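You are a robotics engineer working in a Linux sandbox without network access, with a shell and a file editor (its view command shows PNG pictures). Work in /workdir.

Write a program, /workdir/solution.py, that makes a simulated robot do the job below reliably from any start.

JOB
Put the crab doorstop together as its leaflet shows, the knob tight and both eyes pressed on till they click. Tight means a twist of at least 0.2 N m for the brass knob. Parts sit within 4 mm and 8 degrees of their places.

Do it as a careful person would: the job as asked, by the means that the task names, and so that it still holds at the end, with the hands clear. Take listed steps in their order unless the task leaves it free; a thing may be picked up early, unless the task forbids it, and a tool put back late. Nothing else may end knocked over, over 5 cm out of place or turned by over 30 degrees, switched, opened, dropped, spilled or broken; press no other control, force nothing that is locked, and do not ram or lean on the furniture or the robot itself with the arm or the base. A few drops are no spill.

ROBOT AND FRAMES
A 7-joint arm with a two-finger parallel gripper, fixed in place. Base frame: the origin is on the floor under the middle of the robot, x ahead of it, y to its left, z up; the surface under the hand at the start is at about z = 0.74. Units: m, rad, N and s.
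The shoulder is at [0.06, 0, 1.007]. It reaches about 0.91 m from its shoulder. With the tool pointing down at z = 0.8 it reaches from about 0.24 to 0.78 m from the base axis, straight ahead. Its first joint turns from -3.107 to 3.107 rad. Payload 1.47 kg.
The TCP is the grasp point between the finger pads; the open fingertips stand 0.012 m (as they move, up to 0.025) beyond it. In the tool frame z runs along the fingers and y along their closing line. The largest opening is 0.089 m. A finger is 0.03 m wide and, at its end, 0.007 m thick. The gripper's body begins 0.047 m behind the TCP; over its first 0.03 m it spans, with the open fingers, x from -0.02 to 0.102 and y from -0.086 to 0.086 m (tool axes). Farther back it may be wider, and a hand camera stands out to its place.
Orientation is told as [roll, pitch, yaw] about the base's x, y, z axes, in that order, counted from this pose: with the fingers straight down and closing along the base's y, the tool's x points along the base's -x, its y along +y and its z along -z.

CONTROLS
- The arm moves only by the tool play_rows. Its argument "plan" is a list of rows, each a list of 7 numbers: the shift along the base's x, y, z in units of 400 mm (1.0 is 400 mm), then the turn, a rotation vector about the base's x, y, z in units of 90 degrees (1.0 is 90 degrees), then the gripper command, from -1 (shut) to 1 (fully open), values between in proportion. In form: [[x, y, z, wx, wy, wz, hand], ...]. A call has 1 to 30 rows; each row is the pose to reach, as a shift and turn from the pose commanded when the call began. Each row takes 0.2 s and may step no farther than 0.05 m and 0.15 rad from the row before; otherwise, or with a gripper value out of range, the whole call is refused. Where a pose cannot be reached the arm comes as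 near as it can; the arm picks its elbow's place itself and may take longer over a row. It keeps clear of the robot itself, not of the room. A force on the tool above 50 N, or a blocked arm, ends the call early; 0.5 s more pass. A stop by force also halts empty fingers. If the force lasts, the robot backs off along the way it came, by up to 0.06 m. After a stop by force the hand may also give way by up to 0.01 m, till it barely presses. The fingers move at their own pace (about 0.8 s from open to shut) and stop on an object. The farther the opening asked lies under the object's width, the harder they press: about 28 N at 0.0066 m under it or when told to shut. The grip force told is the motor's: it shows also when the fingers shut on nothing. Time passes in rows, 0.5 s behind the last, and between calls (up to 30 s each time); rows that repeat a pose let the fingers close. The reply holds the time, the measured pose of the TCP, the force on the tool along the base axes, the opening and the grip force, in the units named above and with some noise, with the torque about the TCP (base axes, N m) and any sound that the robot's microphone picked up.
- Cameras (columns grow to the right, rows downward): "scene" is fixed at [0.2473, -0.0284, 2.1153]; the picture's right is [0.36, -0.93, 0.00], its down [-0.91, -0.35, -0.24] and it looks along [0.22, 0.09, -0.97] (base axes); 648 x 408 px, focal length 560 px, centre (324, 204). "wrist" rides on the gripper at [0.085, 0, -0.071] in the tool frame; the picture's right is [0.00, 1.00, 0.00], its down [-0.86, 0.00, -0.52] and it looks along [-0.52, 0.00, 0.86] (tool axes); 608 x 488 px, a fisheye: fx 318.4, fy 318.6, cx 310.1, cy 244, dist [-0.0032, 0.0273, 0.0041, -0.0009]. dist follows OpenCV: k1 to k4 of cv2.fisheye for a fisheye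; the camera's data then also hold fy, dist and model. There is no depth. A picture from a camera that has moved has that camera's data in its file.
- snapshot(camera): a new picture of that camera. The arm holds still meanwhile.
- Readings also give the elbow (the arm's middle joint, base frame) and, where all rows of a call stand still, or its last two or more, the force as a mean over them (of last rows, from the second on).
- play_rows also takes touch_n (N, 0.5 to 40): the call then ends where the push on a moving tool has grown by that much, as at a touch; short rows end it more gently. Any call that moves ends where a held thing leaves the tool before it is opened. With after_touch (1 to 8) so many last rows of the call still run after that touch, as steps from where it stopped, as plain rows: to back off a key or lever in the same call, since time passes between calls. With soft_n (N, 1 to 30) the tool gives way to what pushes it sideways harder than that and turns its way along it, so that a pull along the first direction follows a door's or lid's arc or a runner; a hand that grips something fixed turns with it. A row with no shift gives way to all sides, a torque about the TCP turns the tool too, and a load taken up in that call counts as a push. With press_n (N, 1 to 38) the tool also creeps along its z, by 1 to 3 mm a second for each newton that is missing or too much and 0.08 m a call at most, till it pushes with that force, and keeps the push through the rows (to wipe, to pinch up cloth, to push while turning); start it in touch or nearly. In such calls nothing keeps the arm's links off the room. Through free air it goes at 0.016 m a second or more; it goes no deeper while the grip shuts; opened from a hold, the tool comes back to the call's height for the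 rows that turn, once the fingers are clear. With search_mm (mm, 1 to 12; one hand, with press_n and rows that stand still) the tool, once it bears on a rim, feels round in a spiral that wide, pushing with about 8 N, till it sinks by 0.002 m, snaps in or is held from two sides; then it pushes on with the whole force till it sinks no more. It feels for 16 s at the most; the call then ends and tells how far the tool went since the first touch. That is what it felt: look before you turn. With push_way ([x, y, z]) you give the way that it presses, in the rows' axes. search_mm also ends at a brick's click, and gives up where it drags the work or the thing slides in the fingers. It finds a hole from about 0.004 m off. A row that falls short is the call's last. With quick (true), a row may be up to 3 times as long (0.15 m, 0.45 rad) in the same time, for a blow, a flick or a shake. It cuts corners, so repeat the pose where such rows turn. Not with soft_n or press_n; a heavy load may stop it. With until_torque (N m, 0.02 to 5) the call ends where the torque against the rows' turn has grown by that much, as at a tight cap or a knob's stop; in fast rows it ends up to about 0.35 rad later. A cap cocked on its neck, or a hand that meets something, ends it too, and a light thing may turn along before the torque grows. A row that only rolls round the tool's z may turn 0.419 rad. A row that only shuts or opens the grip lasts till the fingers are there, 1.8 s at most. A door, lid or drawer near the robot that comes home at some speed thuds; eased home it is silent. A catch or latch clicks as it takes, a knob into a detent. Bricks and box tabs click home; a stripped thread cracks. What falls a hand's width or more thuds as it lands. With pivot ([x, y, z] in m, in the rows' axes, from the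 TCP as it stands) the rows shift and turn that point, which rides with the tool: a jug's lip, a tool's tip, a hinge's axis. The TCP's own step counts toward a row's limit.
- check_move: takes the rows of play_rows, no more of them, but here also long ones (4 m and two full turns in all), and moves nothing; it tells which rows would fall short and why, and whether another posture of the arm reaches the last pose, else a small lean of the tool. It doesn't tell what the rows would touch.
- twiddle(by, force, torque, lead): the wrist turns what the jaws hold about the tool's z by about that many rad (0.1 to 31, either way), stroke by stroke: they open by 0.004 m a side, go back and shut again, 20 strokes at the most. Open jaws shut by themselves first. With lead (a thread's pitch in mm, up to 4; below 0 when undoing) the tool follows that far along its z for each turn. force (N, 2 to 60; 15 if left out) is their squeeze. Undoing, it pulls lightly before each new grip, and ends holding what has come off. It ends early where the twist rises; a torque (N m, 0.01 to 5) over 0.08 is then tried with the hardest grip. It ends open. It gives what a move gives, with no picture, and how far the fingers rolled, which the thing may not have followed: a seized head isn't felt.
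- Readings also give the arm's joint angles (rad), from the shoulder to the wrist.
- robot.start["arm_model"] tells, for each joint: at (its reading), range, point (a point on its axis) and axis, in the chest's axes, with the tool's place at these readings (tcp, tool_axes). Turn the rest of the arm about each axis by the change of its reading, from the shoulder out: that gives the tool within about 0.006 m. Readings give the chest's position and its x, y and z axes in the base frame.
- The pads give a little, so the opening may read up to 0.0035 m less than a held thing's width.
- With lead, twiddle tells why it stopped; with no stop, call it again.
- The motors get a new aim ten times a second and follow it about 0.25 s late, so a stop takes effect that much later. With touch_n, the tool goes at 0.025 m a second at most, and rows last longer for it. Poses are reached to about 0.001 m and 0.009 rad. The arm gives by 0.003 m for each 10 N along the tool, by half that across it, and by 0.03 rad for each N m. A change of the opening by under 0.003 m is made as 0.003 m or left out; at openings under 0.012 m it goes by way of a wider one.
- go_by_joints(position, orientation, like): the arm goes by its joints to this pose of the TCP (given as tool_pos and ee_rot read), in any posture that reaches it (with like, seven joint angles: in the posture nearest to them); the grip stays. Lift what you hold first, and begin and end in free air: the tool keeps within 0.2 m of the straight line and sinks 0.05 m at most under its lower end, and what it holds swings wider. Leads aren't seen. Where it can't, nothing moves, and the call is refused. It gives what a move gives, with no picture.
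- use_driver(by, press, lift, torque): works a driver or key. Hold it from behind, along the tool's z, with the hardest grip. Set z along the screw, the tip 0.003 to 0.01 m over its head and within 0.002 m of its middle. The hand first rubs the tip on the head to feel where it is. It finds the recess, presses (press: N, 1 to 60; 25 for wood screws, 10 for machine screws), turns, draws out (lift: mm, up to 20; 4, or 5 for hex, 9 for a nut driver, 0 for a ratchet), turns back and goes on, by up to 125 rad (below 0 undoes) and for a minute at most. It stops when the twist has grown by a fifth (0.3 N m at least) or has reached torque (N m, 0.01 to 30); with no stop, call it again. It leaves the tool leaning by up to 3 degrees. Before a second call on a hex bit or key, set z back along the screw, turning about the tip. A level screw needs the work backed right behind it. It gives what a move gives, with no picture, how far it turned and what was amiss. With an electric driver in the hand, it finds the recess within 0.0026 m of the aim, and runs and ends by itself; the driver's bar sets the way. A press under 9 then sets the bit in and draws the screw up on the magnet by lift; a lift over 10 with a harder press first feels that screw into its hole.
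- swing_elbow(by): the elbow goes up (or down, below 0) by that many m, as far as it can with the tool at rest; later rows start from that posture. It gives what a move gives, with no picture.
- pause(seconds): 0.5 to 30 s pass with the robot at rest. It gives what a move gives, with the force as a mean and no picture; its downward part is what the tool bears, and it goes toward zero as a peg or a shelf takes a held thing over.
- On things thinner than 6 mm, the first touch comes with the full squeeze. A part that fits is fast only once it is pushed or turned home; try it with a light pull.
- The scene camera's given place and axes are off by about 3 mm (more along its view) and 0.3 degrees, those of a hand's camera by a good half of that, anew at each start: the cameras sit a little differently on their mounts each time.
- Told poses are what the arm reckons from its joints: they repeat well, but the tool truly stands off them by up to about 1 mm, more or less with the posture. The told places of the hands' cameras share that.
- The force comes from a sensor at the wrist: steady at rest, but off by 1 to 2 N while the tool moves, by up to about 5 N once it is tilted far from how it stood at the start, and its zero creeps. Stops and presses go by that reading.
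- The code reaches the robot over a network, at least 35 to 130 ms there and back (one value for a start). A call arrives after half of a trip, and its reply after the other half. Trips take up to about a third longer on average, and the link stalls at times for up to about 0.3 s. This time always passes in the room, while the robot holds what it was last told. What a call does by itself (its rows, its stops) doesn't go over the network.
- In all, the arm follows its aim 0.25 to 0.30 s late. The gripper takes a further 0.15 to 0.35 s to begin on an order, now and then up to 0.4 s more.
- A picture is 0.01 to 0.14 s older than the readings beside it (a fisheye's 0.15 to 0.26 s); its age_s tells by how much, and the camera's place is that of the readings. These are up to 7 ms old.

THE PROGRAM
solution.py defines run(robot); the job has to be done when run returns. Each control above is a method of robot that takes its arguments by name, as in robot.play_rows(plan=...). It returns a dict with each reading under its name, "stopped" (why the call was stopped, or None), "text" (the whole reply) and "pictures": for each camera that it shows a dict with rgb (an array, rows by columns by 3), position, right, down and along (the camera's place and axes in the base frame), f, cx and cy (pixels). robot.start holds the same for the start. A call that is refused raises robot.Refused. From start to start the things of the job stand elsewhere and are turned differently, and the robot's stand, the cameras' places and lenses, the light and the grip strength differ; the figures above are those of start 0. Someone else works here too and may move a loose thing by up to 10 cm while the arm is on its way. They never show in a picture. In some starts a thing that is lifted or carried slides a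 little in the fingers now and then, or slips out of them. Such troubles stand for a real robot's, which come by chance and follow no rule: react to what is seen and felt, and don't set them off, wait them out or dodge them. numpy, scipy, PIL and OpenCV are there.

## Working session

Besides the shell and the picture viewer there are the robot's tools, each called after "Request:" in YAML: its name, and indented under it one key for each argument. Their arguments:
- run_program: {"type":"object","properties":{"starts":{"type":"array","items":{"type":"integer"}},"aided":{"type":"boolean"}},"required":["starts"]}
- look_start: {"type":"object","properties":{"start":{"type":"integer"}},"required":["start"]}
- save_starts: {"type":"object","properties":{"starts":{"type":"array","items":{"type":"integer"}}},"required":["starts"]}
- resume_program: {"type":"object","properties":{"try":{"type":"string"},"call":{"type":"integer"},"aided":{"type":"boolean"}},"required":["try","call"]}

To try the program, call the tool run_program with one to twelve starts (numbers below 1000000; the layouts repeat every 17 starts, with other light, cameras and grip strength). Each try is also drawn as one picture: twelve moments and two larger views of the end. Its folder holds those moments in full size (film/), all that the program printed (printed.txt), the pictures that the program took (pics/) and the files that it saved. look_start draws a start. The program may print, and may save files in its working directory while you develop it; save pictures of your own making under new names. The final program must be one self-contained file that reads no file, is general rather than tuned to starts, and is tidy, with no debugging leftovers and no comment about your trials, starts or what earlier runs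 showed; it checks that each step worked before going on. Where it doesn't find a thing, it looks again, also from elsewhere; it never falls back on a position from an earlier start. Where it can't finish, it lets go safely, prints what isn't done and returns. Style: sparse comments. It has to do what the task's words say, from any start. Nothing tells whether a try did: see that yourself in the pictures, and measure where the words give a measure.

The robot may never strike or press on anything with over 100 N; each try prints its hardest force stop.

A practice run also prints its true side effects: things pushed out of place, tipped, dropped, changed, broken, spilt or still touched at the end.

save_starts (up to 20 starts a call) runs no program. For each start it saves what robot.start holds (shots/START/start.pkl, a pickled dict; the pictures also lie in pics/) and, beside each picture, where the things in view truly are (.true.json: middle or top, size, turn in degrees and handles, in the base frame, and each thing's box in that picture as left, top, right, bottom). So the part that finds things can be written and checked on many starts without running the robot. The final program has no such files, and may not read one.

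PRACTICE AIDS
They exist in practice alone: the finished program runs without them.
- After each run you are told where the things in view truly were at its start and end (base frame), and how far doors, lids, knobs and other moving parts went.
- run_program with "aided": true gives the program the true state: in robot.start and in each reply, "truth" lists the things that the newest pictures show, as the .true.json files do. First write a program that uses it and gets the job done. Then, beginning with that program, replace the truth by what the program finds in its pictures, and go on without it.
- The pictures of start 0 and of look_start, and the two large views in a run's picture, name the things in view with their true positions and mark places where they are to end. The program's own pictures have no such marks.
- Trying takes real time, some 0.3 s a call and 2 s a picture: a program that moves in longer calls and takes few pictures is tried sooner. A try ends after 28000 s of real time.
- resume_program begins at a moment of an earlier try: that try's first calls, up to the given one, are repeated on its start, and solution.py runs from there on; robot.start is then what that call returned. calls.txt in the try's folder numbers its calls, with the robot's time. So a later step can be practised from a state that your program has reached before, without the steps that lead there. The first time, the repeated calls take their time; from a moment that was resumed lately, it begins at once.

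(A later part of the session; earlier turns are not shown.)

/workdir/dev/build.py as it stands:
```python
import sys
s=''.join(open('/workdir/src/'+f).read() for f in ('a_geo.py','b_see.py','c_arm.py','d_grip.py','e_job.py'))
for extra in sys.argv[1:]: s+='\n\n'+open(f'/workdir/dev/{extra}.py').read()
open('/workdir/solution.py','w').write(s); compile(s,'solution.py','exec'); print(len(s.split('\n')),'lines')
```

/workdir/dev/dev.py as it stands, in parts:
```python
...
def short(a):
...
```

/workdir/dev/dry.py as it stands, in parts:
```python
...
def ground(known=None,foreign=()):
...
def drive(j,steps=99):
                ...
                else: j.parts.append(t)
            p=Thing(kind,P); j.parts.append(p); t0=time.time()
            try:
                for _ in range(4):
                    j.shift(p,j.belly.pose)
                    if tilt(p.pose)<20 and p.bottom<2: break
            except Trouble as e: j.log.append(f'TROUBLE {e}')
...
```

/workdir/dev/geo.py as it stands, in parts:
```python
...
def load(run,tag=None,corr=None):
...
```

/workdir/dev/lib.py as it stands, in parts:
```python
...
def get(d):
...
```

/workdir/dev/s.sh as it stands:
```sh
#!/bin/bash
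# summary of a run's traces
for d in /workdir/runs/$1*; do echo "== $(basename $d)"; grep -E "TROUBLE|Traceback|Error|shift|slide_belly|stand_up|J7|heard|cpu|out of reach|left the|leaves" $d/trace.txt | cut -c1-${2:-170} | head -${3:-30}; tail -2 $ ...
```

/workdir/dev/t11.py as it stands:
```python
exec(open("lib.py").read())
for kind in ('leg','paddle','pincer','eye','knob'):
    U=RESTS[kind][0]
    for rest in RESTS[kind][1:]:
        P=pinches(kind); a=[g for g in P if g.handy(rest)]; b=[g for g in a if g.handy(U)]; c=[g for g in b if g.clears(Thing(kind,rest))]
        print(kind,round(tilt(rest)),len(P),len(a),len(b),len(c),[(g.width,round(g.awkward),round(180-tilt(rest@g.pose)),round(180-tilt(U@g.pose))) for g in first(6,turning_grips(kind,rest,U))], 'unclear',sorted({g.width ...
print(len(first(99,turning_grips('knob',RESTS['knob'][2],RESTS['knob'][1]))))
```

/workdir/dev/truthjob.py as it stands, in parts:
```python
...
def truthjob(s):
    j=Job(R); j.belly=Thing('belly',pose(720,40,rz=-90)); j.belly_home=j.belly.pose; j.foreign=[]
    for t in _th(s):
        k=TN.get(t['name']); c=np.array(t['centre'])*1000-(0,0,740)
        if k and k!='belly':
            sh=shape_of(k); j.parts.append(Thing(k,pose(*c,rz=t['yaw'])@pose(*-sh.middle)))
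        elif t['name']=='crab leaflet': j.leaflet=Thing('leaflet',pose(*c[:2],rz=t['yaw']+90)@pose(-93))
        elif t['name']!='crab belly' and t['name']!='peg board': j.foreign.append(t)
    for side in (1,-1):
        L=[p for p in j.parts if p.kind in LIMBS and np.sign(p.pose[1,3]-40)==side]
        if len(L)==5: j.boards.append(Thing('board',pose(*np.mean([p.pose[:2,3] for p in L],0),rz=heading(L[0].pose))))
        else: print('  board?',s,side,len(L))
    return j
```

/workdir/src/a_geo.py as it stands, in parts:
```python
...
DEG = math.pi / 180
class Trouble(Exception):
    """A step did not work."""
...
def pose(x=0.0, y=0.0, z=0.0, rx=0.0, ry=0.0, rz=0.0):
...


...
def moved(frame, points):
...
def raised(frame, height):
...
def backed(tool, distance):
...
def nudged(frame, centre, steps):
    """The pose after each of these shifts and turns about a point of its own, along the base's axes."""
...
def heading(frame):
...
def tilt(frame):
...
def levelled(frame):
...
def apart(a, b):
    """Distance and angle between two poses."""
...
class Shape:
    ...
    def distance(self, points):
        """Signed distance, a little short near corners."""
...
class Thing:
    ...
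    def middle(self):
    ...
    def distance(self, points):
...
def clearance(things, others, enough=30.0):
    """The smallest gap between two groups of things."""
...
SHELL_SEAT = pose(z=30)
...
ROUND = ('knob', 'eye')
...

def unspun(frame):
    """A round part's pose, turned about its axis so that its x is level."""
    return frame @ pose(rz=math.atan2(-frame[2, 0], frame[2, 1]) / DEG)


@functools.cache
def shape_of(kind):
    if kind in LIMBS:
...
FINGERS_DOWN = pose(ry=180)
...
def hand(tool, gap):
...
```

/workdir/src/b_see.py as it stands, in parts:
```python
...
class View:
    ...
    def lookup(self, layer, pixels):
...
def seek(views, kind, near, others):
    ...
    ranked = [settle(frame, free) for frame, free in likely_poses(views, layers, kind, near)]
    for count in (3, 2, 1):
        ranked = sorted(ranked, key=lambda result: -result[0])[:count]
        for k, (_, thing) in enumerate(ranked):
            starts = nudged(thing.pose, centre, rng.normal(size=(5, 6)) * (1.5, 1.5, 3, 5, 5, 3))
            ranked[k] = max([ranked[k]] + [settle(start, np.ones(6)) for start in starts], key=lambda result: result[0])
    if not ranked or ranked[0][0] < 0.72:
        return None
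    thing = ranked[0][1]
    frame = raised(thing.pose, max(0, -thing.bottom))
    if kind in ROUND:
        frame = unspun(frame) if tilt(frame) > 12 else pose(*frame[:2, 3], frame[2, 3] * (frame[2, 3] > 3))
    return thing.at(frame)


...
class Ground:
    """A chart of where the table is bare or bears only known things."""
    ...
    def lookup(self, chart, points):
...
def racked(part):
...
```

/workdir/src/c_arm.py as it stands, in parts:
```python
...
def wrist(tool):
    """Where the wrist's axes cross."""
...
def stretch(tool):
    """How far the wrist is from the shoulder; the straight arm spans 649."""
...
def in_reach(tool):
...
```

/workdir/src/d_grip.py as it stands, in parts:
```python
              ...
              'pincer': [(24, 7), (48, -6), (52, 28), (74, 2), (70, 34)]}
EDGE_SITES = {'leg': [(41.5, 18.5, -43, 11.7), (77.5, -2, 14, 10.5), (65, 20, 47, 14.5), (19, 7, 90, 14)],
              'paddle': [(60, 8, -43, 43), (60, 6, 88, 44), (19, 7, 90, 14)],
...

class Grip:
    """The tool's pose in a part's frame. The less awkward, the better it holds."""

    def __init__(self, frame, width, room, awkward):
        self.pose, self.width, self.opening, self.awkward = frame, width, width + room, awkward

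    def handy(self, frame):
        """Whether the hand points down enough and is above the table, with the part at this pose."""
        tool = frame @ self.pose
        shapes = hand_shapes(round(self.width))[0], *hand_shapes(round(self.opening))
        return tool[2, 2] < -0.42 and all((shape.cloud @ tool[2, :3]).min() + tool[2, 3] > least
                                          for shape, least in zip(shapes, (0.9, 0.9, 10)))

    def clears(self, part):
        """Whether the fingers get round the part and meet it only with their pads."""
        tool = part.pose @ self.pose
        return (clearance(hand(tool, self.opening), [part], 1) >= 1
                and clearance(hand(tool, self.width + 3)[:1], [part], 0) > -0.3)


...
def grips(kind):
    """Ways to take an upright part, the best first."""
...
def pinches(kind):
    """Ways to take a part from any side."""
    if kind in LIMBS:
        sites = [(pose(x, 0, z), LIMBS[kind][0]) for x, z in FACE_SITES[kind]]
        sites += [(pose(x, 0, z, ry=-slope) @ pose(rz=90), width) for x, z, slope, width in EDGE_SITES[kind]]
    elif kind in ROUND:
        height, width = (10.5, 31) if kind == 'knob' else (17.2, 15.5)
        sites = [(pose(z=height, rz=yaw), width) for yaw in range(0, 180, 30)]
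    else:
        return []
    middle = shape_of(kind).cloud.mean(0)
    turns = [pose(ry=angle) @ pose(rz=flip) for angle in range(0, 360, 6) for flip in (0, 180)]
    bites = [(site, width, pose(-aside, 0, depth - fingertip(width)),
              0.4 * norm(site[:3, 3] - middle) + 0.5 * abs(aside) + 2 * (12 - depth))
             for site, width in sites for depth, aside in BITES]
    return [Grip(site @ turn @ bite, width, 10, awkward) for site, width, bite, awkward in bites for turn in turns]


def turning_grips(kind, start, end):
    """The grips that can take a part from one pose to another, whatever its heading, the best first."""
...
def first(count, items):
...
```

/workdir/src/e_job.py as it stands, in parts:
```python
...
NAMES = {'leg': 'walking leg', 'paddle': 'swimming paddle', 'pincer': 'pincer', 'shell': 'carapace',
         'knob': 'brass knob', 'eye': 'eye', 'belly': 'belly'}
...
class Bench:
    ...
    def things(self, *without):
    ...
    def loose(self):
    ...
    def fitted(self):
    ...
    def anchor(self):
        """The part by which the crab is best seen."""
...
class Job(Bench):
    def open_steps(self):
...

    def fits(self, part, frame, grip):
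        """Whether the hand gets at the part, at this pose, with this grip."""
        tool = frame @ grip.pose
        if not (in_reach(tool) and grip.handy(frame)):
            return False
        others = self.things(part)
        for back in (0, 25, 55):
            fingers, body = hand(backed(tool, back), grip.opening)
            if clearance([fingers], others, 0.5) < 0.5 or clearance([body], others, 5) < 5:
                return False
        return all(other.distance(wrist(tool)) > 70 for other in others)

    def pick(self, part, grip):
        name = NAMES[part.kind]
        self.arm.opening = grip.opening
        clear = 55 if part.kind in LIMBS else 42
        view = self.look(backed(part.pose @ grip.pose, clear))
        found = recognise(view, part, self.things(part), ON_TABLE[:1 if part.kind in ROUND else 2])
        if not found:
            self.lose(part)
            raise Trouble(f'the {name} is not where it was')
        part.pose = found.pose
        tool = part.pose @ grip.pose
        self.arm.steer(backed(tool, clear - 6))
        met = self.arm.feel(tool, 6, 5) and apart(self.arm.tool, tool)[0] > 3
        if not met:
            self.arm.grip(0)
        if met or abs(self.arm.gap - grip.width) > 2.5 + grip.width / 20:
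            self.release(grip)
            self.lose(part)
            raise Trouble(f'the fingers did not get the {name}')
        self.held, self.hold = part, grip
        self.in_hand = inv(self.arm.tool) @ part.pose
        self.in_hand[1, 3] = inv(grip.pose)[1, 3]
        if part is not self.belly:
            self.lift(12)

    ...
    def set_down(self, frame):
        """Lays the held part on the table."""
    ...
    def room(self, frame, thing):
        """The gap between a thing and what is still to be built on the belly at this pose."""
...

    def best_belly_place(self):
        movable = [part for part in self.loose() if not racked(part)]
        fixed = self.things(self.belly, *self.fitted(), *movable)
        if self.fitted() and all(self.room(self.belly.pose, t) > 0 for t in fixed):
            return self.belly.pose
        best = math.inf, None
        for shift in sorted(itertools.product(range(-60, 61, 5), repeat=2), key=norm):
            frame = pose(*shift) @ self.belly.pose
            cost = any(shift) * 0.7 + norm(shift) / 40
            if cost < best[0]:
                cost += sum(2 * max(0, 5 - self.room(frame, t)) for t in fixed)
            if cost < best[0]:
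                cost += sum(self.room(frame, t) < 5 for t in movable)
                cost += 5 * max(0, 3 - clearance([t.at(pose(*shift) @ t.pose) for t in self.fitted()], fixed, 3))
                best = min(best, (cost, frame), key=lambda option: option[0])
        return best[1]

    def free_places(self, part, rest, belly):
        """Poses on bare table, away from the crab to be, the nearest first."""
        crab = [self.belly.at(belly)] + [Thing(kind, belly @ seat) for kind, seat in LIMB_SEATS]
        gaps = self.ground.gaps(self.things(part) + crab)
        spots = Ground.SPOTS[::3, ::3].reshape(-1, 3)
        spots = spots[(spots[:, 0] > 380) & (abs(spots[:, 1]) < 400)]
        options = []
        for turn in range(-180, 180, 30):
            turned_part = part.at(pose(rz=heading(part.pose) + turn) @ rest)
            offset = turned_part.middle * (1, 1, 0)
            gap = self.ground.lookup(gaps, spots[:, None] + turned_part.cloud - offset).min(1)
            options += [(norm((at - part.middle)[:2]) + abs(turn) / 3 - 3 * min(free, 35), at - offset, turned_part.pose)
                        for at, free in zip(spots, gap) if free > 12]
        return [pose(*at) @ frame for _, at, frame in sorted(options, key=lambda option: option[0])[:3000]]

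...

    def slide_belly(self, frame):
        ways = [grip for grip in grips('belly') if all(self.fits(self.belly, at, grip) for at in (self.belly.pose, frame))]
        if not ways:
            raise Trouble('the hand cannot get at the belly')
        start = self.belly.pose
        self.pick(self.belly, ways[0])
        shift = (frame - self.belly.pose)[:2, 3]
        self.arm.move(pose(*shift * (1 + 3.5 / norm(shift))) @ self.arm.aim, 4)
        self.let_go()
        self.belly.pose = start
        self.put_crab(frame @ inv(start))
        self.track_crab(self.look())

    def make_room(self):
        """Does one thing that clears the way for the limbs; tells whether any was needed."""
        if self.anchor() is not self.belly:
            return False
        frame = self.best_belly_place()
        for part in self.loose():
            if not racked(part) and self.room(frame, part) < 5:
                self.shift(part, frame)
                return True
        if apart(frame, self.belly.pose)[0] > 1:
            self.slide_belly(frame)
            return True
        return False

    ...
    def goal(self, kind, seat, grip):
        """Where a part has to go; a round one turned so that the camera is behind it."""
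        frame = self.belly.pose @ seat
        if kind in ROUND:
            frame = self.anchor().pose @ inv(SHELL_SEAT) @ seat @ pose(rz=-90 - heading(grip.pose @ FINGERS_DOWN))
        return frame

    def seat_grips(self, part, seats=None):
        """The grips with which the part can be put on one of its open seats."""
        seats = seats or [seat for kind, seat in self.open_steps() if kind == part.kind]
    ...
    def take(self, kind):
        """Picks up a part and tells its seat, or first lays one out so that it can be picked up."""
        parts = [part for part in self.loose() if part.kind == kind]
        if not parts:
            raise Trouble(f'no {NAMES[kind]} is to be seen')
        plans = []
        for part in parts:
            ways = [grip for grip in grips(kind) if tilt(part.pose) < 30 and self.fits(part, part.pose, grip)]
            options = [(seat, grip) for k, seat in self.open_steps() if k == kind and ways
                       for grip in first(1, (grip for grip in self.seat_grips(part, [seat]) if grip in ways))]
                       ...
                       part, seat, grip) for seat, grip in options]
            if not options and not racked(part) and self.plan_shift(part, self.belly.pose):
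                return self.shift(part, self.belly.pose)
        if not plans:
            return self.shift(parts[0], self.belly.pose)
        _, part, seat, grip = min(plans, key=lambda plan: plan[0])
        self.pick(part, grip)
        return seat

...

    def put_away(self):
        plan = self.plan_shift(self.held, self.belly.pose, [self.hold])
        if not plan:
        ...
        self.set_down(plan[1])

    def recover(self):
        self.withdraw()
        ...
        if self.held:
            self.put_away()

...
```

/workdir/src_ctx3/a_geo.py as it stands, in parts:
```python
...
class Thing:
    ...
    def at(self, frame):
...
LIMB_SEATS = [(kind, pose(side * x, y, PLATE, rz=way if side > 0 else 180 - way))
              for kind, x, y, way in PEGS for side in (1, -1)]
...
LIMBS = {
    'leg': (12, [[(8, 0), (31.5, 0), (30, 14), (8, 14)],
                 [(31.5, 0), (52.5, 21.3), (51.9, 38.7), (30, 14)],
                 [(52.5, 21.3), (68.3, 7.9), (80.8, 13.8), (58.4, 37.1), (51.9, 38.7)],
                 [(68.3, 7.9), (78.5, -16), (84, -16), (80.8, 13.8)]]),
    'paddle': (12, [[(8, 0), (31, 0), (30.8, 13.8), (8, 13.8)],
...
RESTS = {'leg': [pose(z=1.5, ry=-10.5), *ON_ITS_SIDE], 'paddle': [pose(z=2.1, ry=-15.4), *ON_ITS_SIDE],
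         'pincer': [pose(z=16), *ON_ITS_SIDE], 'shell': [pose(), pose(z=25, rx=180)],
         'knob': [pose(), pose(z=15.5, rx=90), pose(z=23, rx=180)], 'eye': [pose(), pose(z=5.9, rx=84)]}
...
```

```bash
cd /workdir; python - <<'E'
s=open('src/d_grip.py').read()
a=s.index('EDGE_SITES'); b=s.index('class Grip')
s=s[:a]+'''EDGE_SITES = {'leg': [(37.5, 14, -43, 11.5), (41.5, 18.5, -43, 11.7), (77.5, -2, 14, 10.5), (65, 20, 47, 14.5),
                      (19, 7, 90, 14)],
              'paddle': [(64, 13, -43, 40.5), (60, 6, 88, 44), (19, 7, 90, 14)],
              'pincer': [(78, 25.5, -31, 57.3), (66, 14, -41, 56.5), (58, 13, 95, 58), (18, 7, 90, 14)]}
# How far the fingertips go past a site, and how far it is off the pads' middle.
BITES = [(12, 0), (8, 0), (4.5, 0)] + [(depth, side * (15 - depth)) for depth in (7, 4.5, 3, 1.5) for side in (1, -1)]


'''+s[b:]
s=s.replace("""        return tool[2, 2] < -0.42 and all((shape.cloud @ tool[2, :3]).min() + tool[2, 3] > least
                                          for shape, least in zip(shapes, (0.9, 0.9, 10)))
""","""        return tool[2, 2] < -0.37 and all((shape.cloud @ tool[2, :3]).min() + tool[2, 3] > least
                                          for shape, least in zip(shapes, (0.7, 0, 7)))
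""")
s=s.replace("""        return (clearance(hand(tool, self.opening), [part], 1) >= 1
                and clearance(hand(tool, self.width + 3)[:1], [part], 0) > -0.3)
""","""        return all(clearance(hand(tool, gap), [part], 0) > -0.3 for gap in (self.width + 3, self.opening))
""")
s=s.replace("Grip(site @ turn @ bite, width, 10, awkward)","Grip(site @ turn @ bite, width, 8, awkward)")
open('src/d_grip.py','w').write(s)

s=open('src/e_job.py').read()
a=s.index('    def fits('); b=s.index('    def pick(')
s=s[:a]+'''    def in_the_way(self, part, frame, grip):
        """What keeps the hand from getting at the part, at this pose, with this grip."""
        tool = frame @ grip.pose
        fingers, bodies = zip(*(hand(backed(tool, back), grip.opening) for back in (0, 25, 55)))
        return (other for other in self.things(part) if clearance(fingers, [other], 0.5) < 0.5
                or clearance(bodies, [other], 5) < 5 or other.distance(wrist(tool)) < 70)

    def fits(self, part, frame, grip):
        return grip.handy(frame) and in_reach(frame @ grip.pose) and not any(self.in_the_way(part, frame, grip))

'''+s[b:]
a=s.index('    def free_places('); b=s.index('    def slide_belly(')
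s=s[:a]+'''    def free_places(self, part, rest, obstacles):
        """Poses on bare table, the nearest and roomiest first."""
        gaps = self.ground.gaps(self.things(part) + obstacles)
        spots = Ground.SPOTS[::4, ::4].reshape(-1, 3)
        spots = spots[(spots[:, 0] > 380) & (abs(spots[:, 1]) < 400)]
        options = []
        for turn in range(-180, 180, 30):
            laid = part.at(pose(rz=heading(part.pose) + turn) @ rest)
            shifts = spots - laid.middle * (1, 1, 0)
            gap = self.ground.lookup(gaps, shifts[:, None] + laid.cloud).min(1)
            costs = norm((spots - part.middle)[:, :2], axis=1) + abs(turn) / 3 - 4 * np.minimum(gap, 35)
            options += [(cost, shift, laid.pose) for cost, shift in zip(costs[gap > 12], shifts[gap > 12])]
        return (pose(*shift) @ frame for _, shift, frame in sorted(options, key=lambda option: option[0]))

    def plan_shift(self, part, belly, keep_clear=()):
        """A grip and a free place from which the part can go on: upright if it can be, else on its side."""
        upright = RESTS[part.kind][0]
        obstacles = [*keep_clear, self.belly.at(belly)] + [Thing(kind, belly @ seat) for kind, seat in LIMB_SEATS]
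        for rest in RESTS[part.kind]:
            if part is self.held:
                ways = [self.hold] * self.hold.handy(rest)
            else:
                ways = first(3, (grip for grip in turning_grips(part.kind, part.pose, rest)
                                 if self.fits(part, part.pose, grip)))
            for grip in ways:
                onward = self.seat_grips(part) if rest is upright else first(2, turning_grips(part.kind, rest, upright))
                places = (frame for frame in self.free_places(part, rest, obstacles)
                          if in_reach(pose(4) @ frame @ grip.pose)
                          and any(in_reach(pose(8) @ frame @ then.pose) for then in onward))
                for frame in itertools.islice(places, 150 * bool(onward)):
                    if (self.fits(part, frame, grip) and self.room(belly, part.at(frame)) >= 10
                            and any(self.fits(part, pose(8) @ frame, then) for then in onward)):
                        return part, grip, frame
        return None

    def plan_clearing(self, part, belly):
        """A plan to shift a loose part that keeps the hand from this one."""
        ways = [grip for rest in RESTS[part.kind] for grip in first(80, turning_grips(part.kind, part.pose, rest))]
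        blocked = [(list(self.in_the_way(part, part.pose, grip)), grip) for grip in ways if in_reach(part.pose @ grip.pose)]
        tried = []
        for others, grip in sorted(blocked, key=lambda option: len(option[0])):
            if set(others) <= set(self.loose()):
                for other in set(others) - set(tried):
                    tried.append(other)
                    plan = self.plan_shift(other, belly, hand(part.pose @ grip.pose, grip.opening))
                    if plan:
                        return plan
        return None

    def shift(self, part, grip, frame):
        if part is not self.held:
            self.pick(part, grip)
        self.set_down(frame)

    def relocate(self, part, belly):
        plan = self.plan_shift(part, belly) or (part is not self.held and self.plan_clearing(part, belly))
        if not plan:
            raise Trouble(f'there is no way to move the {NAMES[part.kind]}')
        self.shift(*plan)

'''+s[b:]
s=s.replace("                self.shift(part, frame)\n                return True","                self.relocate(part, frame)\n                return True")
s=s.replace("""            if not options and not racked(part) and self.plan_shift(part, self.belly.pose):
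                return self.shift(part, self.belly.pose)
        if not plans:
            return self.shift(parts[0], self.belly.pose)
""","""            if not options and not racked(part) and (plan := self.plan_shift(part, self.belly.pose)):
                return self.shift(*plan)
        if not plans:
            return self.relocate(parts[0], self.belly.pose)
""")
a=s.index('    def put_away('); b=s.index('    def recover(')
s=s[:a]+s[b:]
s=s.replace("self.put_away()","self.relocate(self.held, self.belly.pose)")
open('src/e_job.py','w').write(s)
s=open('dev/dry.py').read()
s=s.replace("j.shift(p,j.belly.pose)","j.relocate(p,j.belly.pose)").replace("p.bottom<2:","p.bottom<2 and j.log[-1].startswith('['+kind):")
open('dev/dry.py','w').write(s)
E
cd dev; python t11.py; (timeout 400 python dry.py lay 3 > /tmp/a.txt 2>&1 &) ; timeout 500 python dry.py 013_start5 013_start8 013_start9; cat /tmp/a.txt
```

```text
leg 90 13200 557 11 1 [(11.5, 29, 61, 43)] unclear [11.5, 11.7, 14.5]
leg 90 13200 557 11 1 [(11.5, 29, 61, 43)] unclear [11.5, 11.7, 14.5]
paddle 90 10560 330 4 4 [(40.5, 36, 61, 40), (40.5, 40, 61, 40), (40.5, 36, 67, 36), (40.5, 40, 67, 36)] unclear [40.5]
paddle 90 10560 330 4 4 [(40.5, 36, 61, 40), (40.5, 40, 61, 40), (40.5, 36, 67, 36), (40.5, 40, 67, 36)] unclear [40.5]
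pincer 90 11880 402 6 6 [(57.3, 36, 55, 46), (57.3, 40, 55, 46), (57.3, 36, 61, 42), (57.3, 40, 61, 42), (57.3, 36, 67, 38), (57.3, 40, 67, 38)] unclear [57.3]
pincer 90 11880 402 6 6 [(57.3, 36, 55, 46), (57.3, 40, 55, 46), (57.3, 36, 61, 42), (57.3, 40, 61, 42), (57.3, 36, 67, 38), (57.3, 40, 67, 38)] unclear [57.3]
eye 84 7920 132 8 8 [(15.5, 26, 54, 30), (15.5, 22, 60, 24), (15.5, 30, 54, 30), (15.5, 26, 60, 24), (15.5, 22, 66, 18), (15.5, 30, 60, 24)] unclear [15.5]
knob 90 7920 352 3 3 [(31, 21, 24, 66), (31, 24, 24, 66), (31, 28, 24, 66)] unclear [31]
knob 180 7920 1344 0 0 [] unclear []
3
[leg t92->90 to(579,63,173) w14.5 a39 hand24/23] [leg t90->10 to(557,70,-157) w11.5 a29 hand61/43] 1s
[pincer t79->90 to(606,48,-154) w58 a23 hand12/11] [pincer t90->0 to(604,37,176) w57.3 a36 hand55/46] 1s
[paddle t52->15 to(683,-218,-117) w12 a5 hand34/33] 0s
[leg t92->10 to(636,293,89) w11.5 a29 hand61/43] 0s
[eye t84->84 to(600,20,-109) w15.5 a16 hand0/0] [eye t84->84 to(600,20,-109) w15.5 a16 hand0/0] [eye t84->84 to(600,20,-109) w15.5 a16 hand0/0] [eye t84->84 to(600,20,-109) w15.5 a16 hand0/0] 4s
[knob t168->90 to(702,-205,-9) w31 a14 hand12/66] [knob t90->0 to(716,-232,-9) w31 a21 hand24/66] 1s
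[leg t93->90 to(499,-317,156) w14.5 a39 hand20/23] [leg t90->11 to(476,-327,156) w11.5 a29 hand61/43] 1s
[pincer t81->0 to(602,53,-165) w57.3 a40 hand55/46] 0s
[paddle t1->15 to(521,361,-149) w12 a0 hand1/15] 0s
[shell t13->0 to(748,296,-53) w52 a14 hand11/14] 1s
[leg t98->90 to(612,23,-165) w11.5 a29 hand14/29] [leg t90->11 to(606,31,165) w11.5 a29 hand61/43] 1s
[pincer t91->0 to(612,46,147) w57.3 a32 hand56/46] 0s
TROUBLE there is no way to move the swimming paddle 1s
[leg t1->10 to(543,-49,-169) w12 a0 hand1/10] 0s
[leg t43->10 to(593,28,127) w12 a4 hand41/2] 0s
[pincer t1->0 to(538,-43,-164) w14 a0 hand1/0] 0s
[paddle t15->15 to(539,187,-6) w12 a19 hand3/3] 0s
[shell t6->0 to(732,296,-63) w52 a7 hand5/7] 0s
[leg t0->11 to(607,45,-172) w12 a4 hand12/2] 0s
[pincer t102->90 to(492,21,178) w58 a18 hand12/5] [pincer t90->0 to(492,7,178) w57.3 a36 hand55/46] 1s
[paddle t6->15 to(636,-239,-164) w12 a32 hand8/9] 1s
[leg t103->90 to(578,79,-115) w10.5 a37 hand13/1] [leg t90->90 to(578,79,-115) w14 a28 hand1/1] [leg t90->90 to(578,79,-115) w14 a28 hand1/1] [leg t90->90 to(578,79,-115) w14 a28 hand1/1] 1s
[knob t0->0 to(732,-168,0) w31 a0 hand0/0] 0s
[leg t90->90 to(618,-101,-46) w14 a28 hand1/1] [leg t90->10 to(618,-145,14) w11.5 a29 hand61/43] 0s
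[pincer t115->90 to(542,19,-168) w56.5 a27 hand27/1] [pincer t90->0 to(539,34,-168) w57.3 a36 hand55/46] 0s
[paddle t1->15 to(506,327,-153) w12 a0 hand1/15] 0s
[shell t0->0 to(700,296,-136) w38 a0 hand0/0] 1s
3 [slide [ 25. -10.]] le le le le le7 [leg t0->90 to(531,335,174) w11.5 a29 hand54/55] [leg t90->90 to(531,335,174) w14 a28 hand1/1] [leg t90->90 to(531,335,174) w14 a28 hand1/1] [leg t90->90 to(531,335,174) w14 a28 hand1/1] [leg t90->90 to(531,335,174) w14 a28 hand1/1] [leg t90->90 to(531,335,174) w14 a28 hand1/1] [leg t90->90 to(531,335,174) w14 a28 hand1/1] [leg t90->90 to(531,335,174) w14 a28 hand1/1] [leg t90->90 to(531,335,174) w14 a28 hand1/1] [leg t90->90 to(531,335,174) w14 a28 hand1/1] [leg t90->90 to(531,335,174) w14 a28 hand1/1] [leg t90->90 to(531,335,174) w14 a28 hand1/1] TROUBLE no way was found to get at the walking leg 9s
```

```bash
cd /workdir; python - <<'E'
s=open('src/b_see.py').read()
s=s.replace("""    thing = ranked[0][1]
    frame = raised(thing.pose, max(0, -thing.bottom))
    if kind in ROUND:
        frame = unspun(frame) if tilt(frame) > 12 else pose(*frame[:2, 3], frame[2, 3] * (frame[2, 3] > 3))
    return thing.at(frame)
""","""    return rested(ranked[0][1])
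""")
open('src/b_see.py','w').write(s)
s=open('src/a_geo.py').read()
a=s.index('def unspun('); b=s.index('@functools.cache\ndef shape_of')
s=s[:a]+'''def rested(part):
    """The part in the resting pose that it is close to, if any, and never under the table."""
    frame = raised(part.pose, max(0, -part.bottom))
    if part.kind in ROUND:
        frame = frame @ pose(rz=math.atan2(-frame[2, 0], frame[2, 1]) / DEG)
    for rest in RESTS[part.kind]:
        level = pose(rz=heading(frame)) @ rest
        shift = moved(frame, part.shape.middle) - moved(level, part.shape.middle)
        if abs(shift[2]) < 2.5 and apart(level, frame)[1] < (10 if part.kind in ROUND else 4):
            return part.at(pose(*shift[:2]) @ level)
    return part.at(frame)


'''+s[b:]
open('src/a_geo.py','w').write(s)
s=open('src/e_job.py').read()
a=s.index('    def plan_shift('); b=s.index('    def plan_clearing(')
s=s[:a]+'''    def plan_shift(self, part, belly, keep_clear=()):
        """A grip and a free place for a part: upright if it can be, else on its side, else anyhow."""
        upright = RESTS[part.kind][0]
        obstacles = [*keep_clear, self.belly.at(belly)] + [Thing(kind, belly @ seat) for kind, seat in LIMB_SEATS]
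        goals = [(upright, self.seat_grips(part) or grips(part.kind))]
        if tilt(part.pose) > 30:
            goals += [(rest, first(2, turning_grips(part.kind, rest, upright))) for rest in RESTS[part.kind][1:3]]
        goals.append((inv(levelled(part.pose)) @ raised(part.pose, -part.bottom), None))
        for rest, onward in goals:
            ways = ([self.hold] if part is self.held else
                    (grip for grip in turning_grips(part.kind, part.pose, rest) if self.fits(part, part.pose, grip)))
            for grip in first(3, (grip for grip in ways if grip.handy(rest))):
                places = (frame for frame in self.free_places(part, rest, obstacles) if in_reach(pose(4) @ frame @ grip.pose)
                          and (onward is None or any(in_reach(frame @ then.pose) for then in onward)))
                for frame in itertools.islice(places, 200):
                    roughly = nudged(frame, part.shape.middle, np.outer((1, -1), (7, 5, 0, 0, 0, 3)))
                    if (self.fits(part, frame, grip) and self.room(belly, part.at(frame)) >= 10 and (
                            onward is None or any(all(self.fits(part, at, then) for at in roughly) for then in onward))):
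                        return part, grip, frame
        return None

'''+s[b:]
s=s.replace("""        frame = self.belly.pose @ seat
        if kind in ROUND:
            frame = self.anchor().pose @ inv(SHELL_SEAT) @ seat @ pose(rz=-90 - heading(grip.pose @ FINGERS_DOWN))
        return frame
""","""        frame = self.belly.pose @ seat
        if kind == 'eye' and self.anchor() is not self.belly:
            frame = self.anchor().pose @ inv(SHELL_SEAT) @ seat
        if kind in ROUND:
            frame = frame @ pose(rz=-90 - heading(grip.pose @ FINGERS_DOWN))
        return frame
""")
open('src/e_job.py','w').write(s)
s=open('dev/dry.py').read()
s=s.replace("p=Thing(kind,P);","p=rested(Thing(kind,P));")
open('dev/dry.py','w').write(s)
E
cd dev; cat > t13.py <<'E'
__name__='x'; exec(open("dry.py").read())
j=truthjob(3); j.ground=ground(None,j.foreign); print(drive(j,5))
print([short(t) for t in j.things() if t.seat is None])
p=next(p for p in j.loose() if p.kind=='leg'); kind,seat=j.open_steps()[0]; print(short(seat))
for g in grips('leg'):
    f=j.goal(kind,seat,g); print(g.awkward,g.handy(f),in_reach(f@g.pose),round(stretch(f@g.pose)),round(stretch(backed(f@g.pose,55))),[o.kind for o in j.in_the_way(p,f,g)])
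print([(t.kind,round(j.room(j.belly.pose,t),1)) for t in j.things(j.belly,*j.fitted())])
E
python t13.py; timeout 500 python dry.py 013_start5 013_start8 013_start9 | grep -E "TROUBLE|eye|t140|t103|t90->90"
```

```text
[slide [ 25. -10.]] le le le le le7 4s
['belly[745.0,30.0,0.0,0.0,0.0,-90.0]', 'board[586.7,204.5,0.0,-0.0,-0.0,-156.0]', 'board[658.8,-198.1,0.0,0.0,0.0,158.0]', 'leg[558.7,268.5,23.6,-0.0,-0.0,-156.0]', 'paddle[572.4,236.9,22.6,-0.0,-0.0,-156.0]', 'pincer[600.8,172.5,23.2,-0.0,-0.0,-156.0]', 'pincer[672.5,-166.0,23.2,0.0,0.0,158.0]', 'paddle[631.9,-262.7,22.7,0.0,0.0,158.0]', 'shell[730.6,314.0,-0.5,-0.0,-0.0,-91.0]', 'knob[757.0,-197.0,-0.5,0.0,0.0,-88.0]', 'eye[764.0,-143.0,-0.4,-0.0,-0.0,-121.0]', 'eye[811.0,-274.0,-0.4,0.0,0.0,-75.0]']
[-57.0,25.0,16.0,0.0,0.0,152.0]
0 True False 660 664 []
4 True False 649 650 []
7 True False 641 641 []
10 True True 633 631 ['belly']
8 True False 683 692 []
16 True False 707 721 []
24 True False 731 750 []
[('board', np.float64(5.7)), ('board', 10), ('leg', 10), ('paddle', 10), ('pincer', 10), ('pincer', 10), ('paddle', 10), ('shell', 10), ('knob', 10), ('eye', 10), ('eye', 10)]
[leg t90->90 to(555,81,-157) w14.5 a39 hand23/23] [leg t90->10 to(557,70,-157) w11.5 a29 hand61/43] 1s
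[eye t84->0 to(604,24,-139) w15.5 a26 hand54/30] 1s
TROUBLE there is no way to move the swimming paddle 2s
[leg t103->90 to(586,3,95) w10.5 a37 hand13/1] [leg t90->10 to(585,60,-145) w11.5 a29 hand61/43] 1s
[leg t90->90 to(670,-144,-76) w14 a28 hand1/1] [leg t90->10 to(718,-194,164) w11.5 a29 hand61/43] 1s
```

```bash
cd /workdir; python - <<'E'
s=open('src/e_job.py').read()
s=s.replace("""    def best_belly_place(self):
""","""    def within_reach(self, frame):
        \"\"\"Whether the arm reaches every open limb seat with the belly at this pose.\"\"\"
        return all(any(in_reach(pose(4) @ frame @ seat @ grip.pose)
                       and clearance(hand(frame @ seat @ grip.pose, grip.opening), [self.belly.at(frame)]) > 0.5
                       for grip in grips(kind)) for kind, seat in self.open_steps() if kind in LIMBS)

    def best_belly_place(self):
""")
s=s.replace("""        if self.fitted() and all(self.room(self.belly.pose, t) > 0 for t in fixed):
""","""        if self.fitted() and all(self.room(self.belly.pose, t) > 0 for t in fixed) and self.within_reach(self.belly.pose):
""")
s=s.replace("""                cost += sum(self.room(frame, t) < 5 for t in movable)
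""","""                cost += sum(self.room(frame, t) < 5 for t in movable) + 50 * (not self.within_reach(frame))
""")
open('src/e_job.py','w').write(s)
s=open('dev/truthjob.py').read()
s=s.replace("    return j","    L={0:(814,30,4),1:(821,2,0),2:(851,40,0),5:(851,40,0),8:(851,40,0),3:(817,-14,-4),9:(833,50,0)}.get(s)\n    if L: j.leaflet=Thing('leaflet',pose(L[0],L[1],rz=L[2]))\n    return j")
open('dev/truthjob.py','w').write(s)
E
cd dev; cat > t14.py <<'E'
__name__='x'; exec(open("dry.py").read())
import collections
out,known=pickle.load(open('/tmp/013_start8.pkl','rb')); kind,P,things,_=out[2]
j=Job(R); j.parts=[Thing(k,T) for k,T in things]; p=Thing(kind,P); print(short(p),p.bottom)
C=collections.Counter()
for g in pinches(kind):
    if g.handy(P) and g.clears(p):
        C[g.width,'reach' if in_reach(P@g.pose) else 'far',tuple(sorted({o.kind for o in j.in_the_way(p,P,g)})), g.handy(inv(levelled(P))@raised(P,-p.bottom))]+=1
for k,v in sorted(C.items()): print(k,v)
E
python t14.py;  python dry.py lay 0 1 3 5 8 9
```

```text
paddle[738.3,-37.3,33.2,-103.4,-98.5,25.4] 15.995071179542126
(12, 'far', (), False) 21
(12, 'far', (), True) 145
(12, 'far', ('belly',), False) 696
(12, 'far', ('belly',), True) 329
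(12, 'far', ('belly', 'leaflet'), False) 153
(12, 'far', ('belly', 'leaflet'), True) 159
(12, 'far', ('leaflet',), False) 4
(12, 'far', ('leaflet',), True) 108
(14, 'reach', ('belly',), False) 85
(14, 'reach', ('belly',), True) 8
(14, 'reach', ('belly', 'board', 'leg'), False) 9
(14, 'reach', ('belly', 'board', 'leg', 'pincer'), False) 13
(14, 'reach', ('belly', 'board', 'pincer'), False) 6
(14, 'reach', ('belly', 'leg'), False) 1
(14, 'reach', ('belly', 'pincer'), False) 11
(40.5, 'reach', ('belly',), False) 82
(40.5, 'reach', ('belly', 'leg'), False) 8
(44, 'reach', ('belly',), False) 263
(44, 'reach', ('belly', 'leg'), False) 31
(44, 'reach', ('belly', 'leg', 'pincer'), False) 4
0 [slide [-20.   0.]] le le le le le le pa pa pi pi sh7 kn ey7 ey14 10s
1 [slide [-30. -10.]] le le le le le le pa pa pi pi sh21 [knob t0->0 to(748,-152,-106) w31 a14 hand14/14] kn ey ey21 12s
3 [slide [-15.   5.]] le le [slide [ 0. -5.]] le le le le pa pa4 pi pi sh7 [knob t0->0 to(732,-200,-88) w31 a7 hand7/7] kn ey7 ey21 54s
5 [slide [-25. -25.]] le le le le le le pa pa pi pi sh7 [knob t0->0 to(748,-168,-84) w31 a14 hand14/14] kn ey ey 15s
8 [slide [ 15. -15.]] le le le le le4 le4 pa10 pa10 pi pi sh14 [knob t0->0 to(748,-168,-63) w31 a7 hand7/7] kn ey ey 11s
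9 [slide [  0. -10.]] le le le le le le pa4 pa7 pi pi sh kn ey ey14 10s
```

```bash
cd /workdir; python - <<'E'
s=open('src/e_job.py').read()
s=s.replace("""        if self.fitted() and all(self.room(self.belly.pose, t) > 0 for t in fixed) and self.within_reach(self.belly.pose):
            return self.belly.pose
""","""        margin = 0.5 if self.fitted() else 3
        if all(self.room(self.belly.pose, t) > margin for t in fixed) and self.within_reach(self.belly.pose):
            return self.belly.pose
""")
open('src/e_job.py','w').write(s)
E
sed -i 's/TROUBLE|Traceback|Error|shift|slide_belly|stand_up|J7|heard|cpu|out of reach|left the|leaves/TROUBLE|Traceback|Error|shift|slide_belly|seek|J7|heard: [^s]|cpu|out of reach|go_by_joints.*z 259|-> False/' dev/s.sh; sed -i 's/"s.sh"//' dev/s.sh; python dev/build.py dev
```

```text
1707 lines
```

Request:
run_program:
  starts: [0,1,3,4,6,7]
  aided: true

```text
start 0: the program ran to its end; ended at 853 s after 442 calls; force stops 0; side effects: none; picture: runs/014_start0/film.png
truly, at the start (base frame, m): walking leg middle [0.557, 0.413, 0.775], turned -163.0 degrees; swimming paddle middle [0.569, 0.38, 0.769], turned -163.0 degrees; walking leg middle [0.578, 0.346, 0.775], turned -163.0 degrees; pincer middle [0.579, 0.31, 0.778], turned -163.0 degrees; walking leg middle [0.598, 0.279, 0.775], turned -163.0 degrees; walking leg middle [0.569, -0.148, 0.775], turned -155.0 degrees; pincer middle [0.575, -0.183, 0.778], turned -155.0 degrees; walking leg middle [0.598, -0.211, 0.775], turned -155.0 degrees; walking leg middle [0.613, -0.243, 0.775], turned -155.0 degrees; swimming paddle middle [0.629, -0.274, 0.769], turned -155.0 degrees; carapace middle [0.728, 0.292, 0.752], turned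 -89.0 degrees; brass knob middle [0.732, -0.178, 0.751], turned -108.0 degrees; crab eye middle [0.771, -0.275, 0.752], turned -86.0 degrees; crab eye middle [0.726, -0.299, 0.752], turned -117.0 degrees; peg board middle [0.588, -0.216, 0.755], turned -65.0 degrees; crab belly middle [0.72, 0.04, 0.775], turned -90.0 degrees
truly, at the end (base frame, m): walking leg middle [0.743, 0.132, 0.769], turned 62.0 degrees; swimming paddle middle [0.773, -0.011, 0.763], turned -30.0 degrees; walking leg middle [0.703, 0.146, 0.769], turned 88.0 degrees; pincer middle [0.618, 0.097, 0.772], turned 152.0 degrees; walking leg middle [0.661, 0.134, 0.769], turned 115.0 degrees; walking leg middle [0.661, -0.053, 0.769], turned -115.0 degrees; pincer middle [0.618, -0.016, 0.772], turned -152.0 degrees; walking leg middle [0.703, -0.065, 0.769], turned -88.0 degrees; walking leg middle [0.743, -0.05, 0.769], turned -62.0 degrees; swimming paddle middle [0.772, 0.092, 0.763], turned 30.0 degrees; carapace middle [0.701, 0.041, 0.782], turned -90.0 degrees; brass knob middle [0.7, 0.04, 0.806], turned -132.0 degrees; crab eye middle [0.658, 0.058, 0.796], turned -86.0 degrees; crab eye middle [0.658, 0.024, 0.796], turned -115.0 degrees; peg board middle [0.568, 0.343, 0.755], turned -73.0 degrees; green pane middle [0.575, 0.49, 0.795], turned 0.0 degrees
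The crab doorstop is together.

start 1: the program ran to its end; ended at 742 s after 367 calls; force stops 0; side effects: none; picture: runs/014_start1/film.png
truly, at the start (base frame, m): walking leg middle [0.461, 0.309, 0.775], turned -151.0 degrees; swimming paddle middle [0.479, 0.279, 0.769], turned -151.0 degrees; walking leg middle [0.495, 0.248, 0.775], turned -151.0 degrees; pincer middle [0.504, 0.213, 0.778], turned -151.0 degrees; walking leg middle [0.529, 0.187, 0.775], turned -151.0 degrees; walking leg middle [0.541, -0.156, 0.775], turned 176.0 degrees; pincer middle [0.529, -0.19, 0.778], turned 176.0 degrees; walking leg middle [0.536, -0.225, 0.775], turned 176.0 degrees; walking leg middle [0.534, -0.26, 0.775], turned 176.0 degrees; swimming paddle middle [0.533, -0.295, 0.769], turned 176.0 degrees; carapace middle [0.744, 0.349, 0.752], turned -101.0 degrees; brass knob middle [0.777, -0.082, 0.751], turned -106.0 degrees; crab eye middle [0.806, -0.251, 0.752], turned -83.0 degrees; crab eye middle [0.7, -0.309, 0.752], turned -87.0 degrees; peg board middle [0.526, -0.225, 0.755], turned -94.0 degrees
truly, at the end (base frame, m): walking leg middle [0.737, 0.12, 0.769], turned 63.0 degrees; swimming paddle middle [0.766, 0.081, 0.763], turned 31.0 degrees; walking leg middle [0.696, 0.134, 0.769], turned 89.0 degrees; pincer middle [0.612, 0.083, 0.772], turned 153.0 degrees; walking leg middle [0.654, 0.121, 0.769], turned 117.0 degrees; walking leg middle [0.657, -0.066, 0.769], turned -114.0 degrees; pincer middle [0.614, -0.029, 0.772], turned -151.0 degrees; walking leg middle [0.699, -0.078, 0.769], turned -88.0 degrees; walking leg middle [0.74, -0.062, 0.769], turned -61.0 degrees; swimming paddle middle [0.768,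 -0.022, 0.763], turned -29.0 degrees; carapace middle [0.696, 0.028, 0.782], turned -89.0 degrees; brass knob middle [0.695, 0.028, 0.806], turned -133.0 degrees; crab eye middle [0.653, 0.044, 0.796], turned -80.0 degrees; crab eye middle [0.654, 0.01, 0.796], turned -85.0 degrees; peg board middle [0.486, 0.243, 0.755], turned -61.0 degrees; green pane middle [0.575, 0.49, 0.795], turned 0.0 degrees
The crab doorstop is together.

start 3: the program ran to its end; ended at 828 s after 377 calls; force stops 0; side effects: none; picture: runs/014_start3/film.png
truly, at the start (base frame, m): walking leg middle [0.524, 0.253, 0.775], turned -156.0 degrees; swimming paddle middle [0.539, 0.222, 0.769], turned -156.0 degrees; walking leg middle [0.552, 0.189, 0.775], turned -156.0 degrees; pincer middle [0.557, 0.153, 0.778], turned -156.0 degrees; walking leg middle [0.58, 0.125, 0.775], turned -156.0 degrees; walking leg middle [0.65, -0.119, 0.775], turned 158.0 degrees; pincer middle [0.628, -0.148, 0.778], turned 158.0 degrees; walking leg middle [0.624, -0.184, 0.775], turned 158.0 degrees; walking leg middle [0.61, -0.216, 0.775], turned 158.0 degrees; swimming paddle middle [0.598, -0.249, 0.769], turned 158.0 degrees; carapace middle [0.731, 0.314, 0.752], turned -91.0 degrees; brass knob middle [0.757, -0.197, 0.751], turned -88.0 degrees; crab eye middle [0.764, -0.143, 0.752], turned -121.0 degrees; crab eye middle [0.811, -0.274, 0.752], turned -75.0 degrees; peg board middle [0.614, -0.18, 0.755], turned -112.0 degrees
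truly, at the end (base frame, m): walking leg middle [0.751, 0.135, 0.769], turned 63.0 degrees; swimming paddle middle [0.779, -0.009, 0.763], turned -32.0 degrees; walking leg middle [0.71, 0.15, 0.769], turned 89.0 degrees; pincer middle [0.625, 0.1, 0.772], turned 153.0 degrees; walking leg middle [0.668, 0.138, 0.769], turned 116.0 degrees; walking leg middle [0.668, -0.05, 0.769], turned -116.0 degrees; pincer middle [0.625, -0.012, 0.772], turned -152.0 degrees; walking leg middle [0.709, -0.062, 0.769], turned -89.0 degrees; walking leg middle [0.75, -0.047, 0.769], turned -63.0 degrees; swimming paddle middle [0.78, 0.095, 0.763], turned 30.0 degrees; carapace middle [0.709, 0.044, 0.782], turned -90.0 degrees; brass knob middle [0.708, 0.044, 0.806], turned -107.0 degrees; crab eye middle [0.666, 0.028, 0.796], turned -61.0 degrees; crab eye middle [0.666, 0.062, 0.796], turned -46.0 degrees; peg board middle [0.542, 0.185, 0.755], turned -66.0 degrees; green pane middle [0.575, 0.49, 0.795], turned 0.0 degrees
The crab doorstop is together.

start 4: the program ran to its end; ended at 775 s after 367 calls; force stops 0; side effects: none; picture: runs/014_start4/film.png
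truly, at the start (base frame, m): walking leg middle [0.526, 0.24, 0.775], turned 154.0 degrees; swimming paddle middle [0.512, 0.208, 0.769], turned 154.0 degrees; walking leg middle [0.495, 0.177, 0.775], turned 154.0 degrees; pincer middle [0.471, 0.15, 0.778], turned 154.0 degrees; walking leg middle [0.464, 0.114, 0.775], turned 154.0 degrees; walking leg middle [0.488, -0.13, 0.775], turned -168.0 degrees; pincer middle [0.486, -0.166, 0.778], turned -168.0 degrees; walking leg middle [0.503, -0.199, 0.775], turned -168.0 degrees; walking leg middle [0.51, -0.233, 0.775], turned -168.0 degrees; swimming paddle middle [0.519, -0.267, 0.769], turned -168.0 degrees; carapace middle [0.672, 0.26, 0.752], turned -91.0 degrees; brass knob middle [0.652, -0.147, 0.751], turned -53.0 degrees; crab eye middle [0.798, -0.262, 0.752], turned -83.0 degrees; crab eye middle [0.71, -0.325, 0.752], turned -108.0 degrees; peg board middle [0.486, 0.182, 0.755], turned -116.0 degrees; green pane middle [0.575, 0.49, 0.795], turned 0.0 degrees
truly, at the end (base frame, m): walking leg middle [0.691, 0.133, 0.769], turned 89.0 degrees; swimming paddle middle [0.762, 0.08, 0.763], turned 31.0 degrees; walking leg middle [0.65, 0.12, 0.769], turned 116.0 degrees; pincer middle [0.608, 0.081, 0.772], turned 154.0 degrees; walking leg middle [0.732, 0.119, 0.769], turned 63.0 degrees; walking leg middle [0.654, -0.068, 0.769], turned -113.0 degrees; pincer middle [0.61, -0.031, 0.772], turned -151.0 degrees; walking leg middle [0.696, -0.079, 0.769], turned -87.0 degrees; walking leg middle [0.737, -0.063, 0.769], turned -61.0 degrees; swimming paddle middle [0.765, -0.023, 0.763], turned -29.0 degrees; carapace middle [0.691, 0.026, 0.782], turned -89.0 degrees; brass knob middle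 [0.691, 0.027, 0.806], turned 139.0 degrees; crab eye middle [0.649, 0.043, 0.796], turned -80.0 degrees; crab eye middle [0.649, 0.009, 0.796], turned -107.0 degrees; peg board middle [0.486, 0.182, 0.755], turned -116.0 degrees; green pane middle [0.575, 0.49, 0.795], turned 0.0 degrees
The crab doorstop is together.

start 6: the program ran to its end; ended at 701 s after 326 calls; force stops 0; side effects: none; picture: runs/014_start6/film.png
truly, at the start (base frame, m): walking leg middle [0.603, 0.314, 0.775], turned 159.0 degrees; swimming paddle middle [0.591, 0.281, 0.769], turned 159.0 degrees; walking leg middle [0.577, 0.248, 0.775], turned 159.0 degrees; pincer middle [0.556, 0.219, 0.778], turned 159.0 degrees; walking leg middle [0.552, 0.183, 0.775], turned 159.0 degrees; walking leg middle [0.611, -0.179, 0.775], turned 179.0 degrees; pincer middle [0.6, -0.214, 0.778], turned 179.0 degrees; walking leg middle [0.609, -0.249, 0.775], turned 179.0 degrees; walking leg middle [0.608, -0.284, 0.775], turned 179.0 degrees; swimming paddle middle [0.609, -0.319, 0.769], turned 179.0 degrees; carapace middle [0.742, 0.349, 0.752], turned -92.0 degrees; brass knob middle [0.707, -0.172, 0.751], turned -85.0 degrees; crab eye middle [0.683, -0.124, 0.752], turned -102.0 degrees; crab eye middle [0.71, -0.29, 0.752], turned -72.0 degrees; peg board middle [0.568, 0.252, 0.755], turned -111.0 degrees; crab belly middle [0.72, 0.04, 0.775], turned -90.0 degrees
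truly, at the end (base frame, m): walking leg middle [0.763, 0.131, 0.769], turned 62.0 degrees; swimming paddle middle [0.792, -0.011, 0.763], turned -29.0 degrees; walking leg middle [0.722, 0.146, 0.769], turned 88.0 degrees; pincer middle [0.638, 0.097, 0.772], turned 152.0 degrees; walking leg middle [0.681, 0.134, 0.769], turned 115.0 degrees; walking leg middle [0.681, -0.054, 0.769], turned -115.0 degrees; pincer middle [0.638, -0.017, 0.772], turned -152.0 degrees; walking leg middle [0.723, -0.066, 0.769], turned -88.0 degrees; walking leg middle [0.763, -0.051, 0.769], turned -62.0 degrees; swimming paddle middle [0.792, 0.092, 0.763], turned 30.0 degrees; carapace middle [0.721, 0.04, 0.782], turned -90.0 degrees; brass knob middle [0.72, 0.04, 0.806], turned -105.0 degrees; crab eye middle [0.678, 0.023, 0.796], turned -102.0 degrees; crab eye middle [0.678, 0.057, 0.796], turned -71.0 degrees; peg board middle [0.568, 0.252, 0.755], turned -111.0 degrees; green pane middle [0.575, 0.49, 0.795], turned 0.0 degrees
The crab doorstop is together.

start 7: the program ran to its end; ended at 1294 s after 753 calls; force stops 0; side effects: none; picture: runs/014_start7/film.png
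truly, at the start (base frame, m): walking leg middle [0.536, 0.26, 0.775], turned 144.0 degrees; swimming paddle middle [0.517, 0.23, 0.769], turned 144.0 degrees; walking leg middle [0.495, 0.203, 0.775], turned 144.0 degrees; pincer middle [0.467, 0.18, 0.778], turned 144.0 degrees; walking leg middle [0.454, 0.146, 0.775], turned 144.0 degrees; walking leg middle [0.575, -0.132, 0.775], turned 154.0 degrees; pincer middle [0.551, -0.159, 0.778], turned 154.0 degrees; walking leg middle [0.545, -0.195, 0.775], turned 154.0 degrees; walking leg middle [0.53, -0.226, 0.775], turned 154.0 degrees; swimming paddle middle [0.516, -0.258, 0.769], turned 154.0 degrees; carapace middle [0.772, 0.285, 0.752], turned -92.0 degrees; brass knob middle [0.782, -0.201, 0.751], turned -53.0 degrees; crab eye middle [0.817, -0.278, 0.752], turned -119.0 degrees; crab eye middle [0.655, -0.228, 0.752], turned -97.0 degrees; peg board middle [0.535, -0.19, 0.755], turned -116.0 degrees; crab belly middle [0.72, 0.04, 0.775], turned -90.0 degrees
truly, at the end (base frame, m): walking leg middle [0.723, 0.145, 0.769], turned 88.0 degrees; swimming paddle middle [0.792, -0.012, 0.763], turned -30.0 degrees; walking leg middle [0.681, 0.134, 0.769], turned 115.0 degrees; pincer middle [0.638, 0.096, 0.772], turned 152.0 degrees; walking leg middle [0.764, 0.131, 0.769], turned 62.0 degrees; walking leg middle [0.681, -0.054, 0.769], turned -115.0 degrees; pincer middle [0.638, -0.017, 0.772], turned -152.0 degrees; walking leg middle [0.723, -0.066, 0.769], turned -88.0 degrees; walking leg middle [0.763, -0.051, 0.769], turned -62.0 degrees; swimming paddle middle [0.792, 0.091, 0.763], turned 30.0 degrees; carapace middle [0.721, 0.039, 0.782], turned -90.0 degrees; brass knob middle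 [0.72, 0.04, 0.806], turned -67.0 degrees; crab eye middle [0.817, -0.278, 0.752], turned -119.0 degrees; crab eye middle [0.617, 0.042, 0.752], turned 105.0 degrees; peg board middle [0.486, 0.209, 0.755], turned -126.0 degrees; peg board middle [0.535, -0.19, 0.755], turned -116.0 degrees
Stopped: the eye does not go on. Not fitted: eye, eye
```

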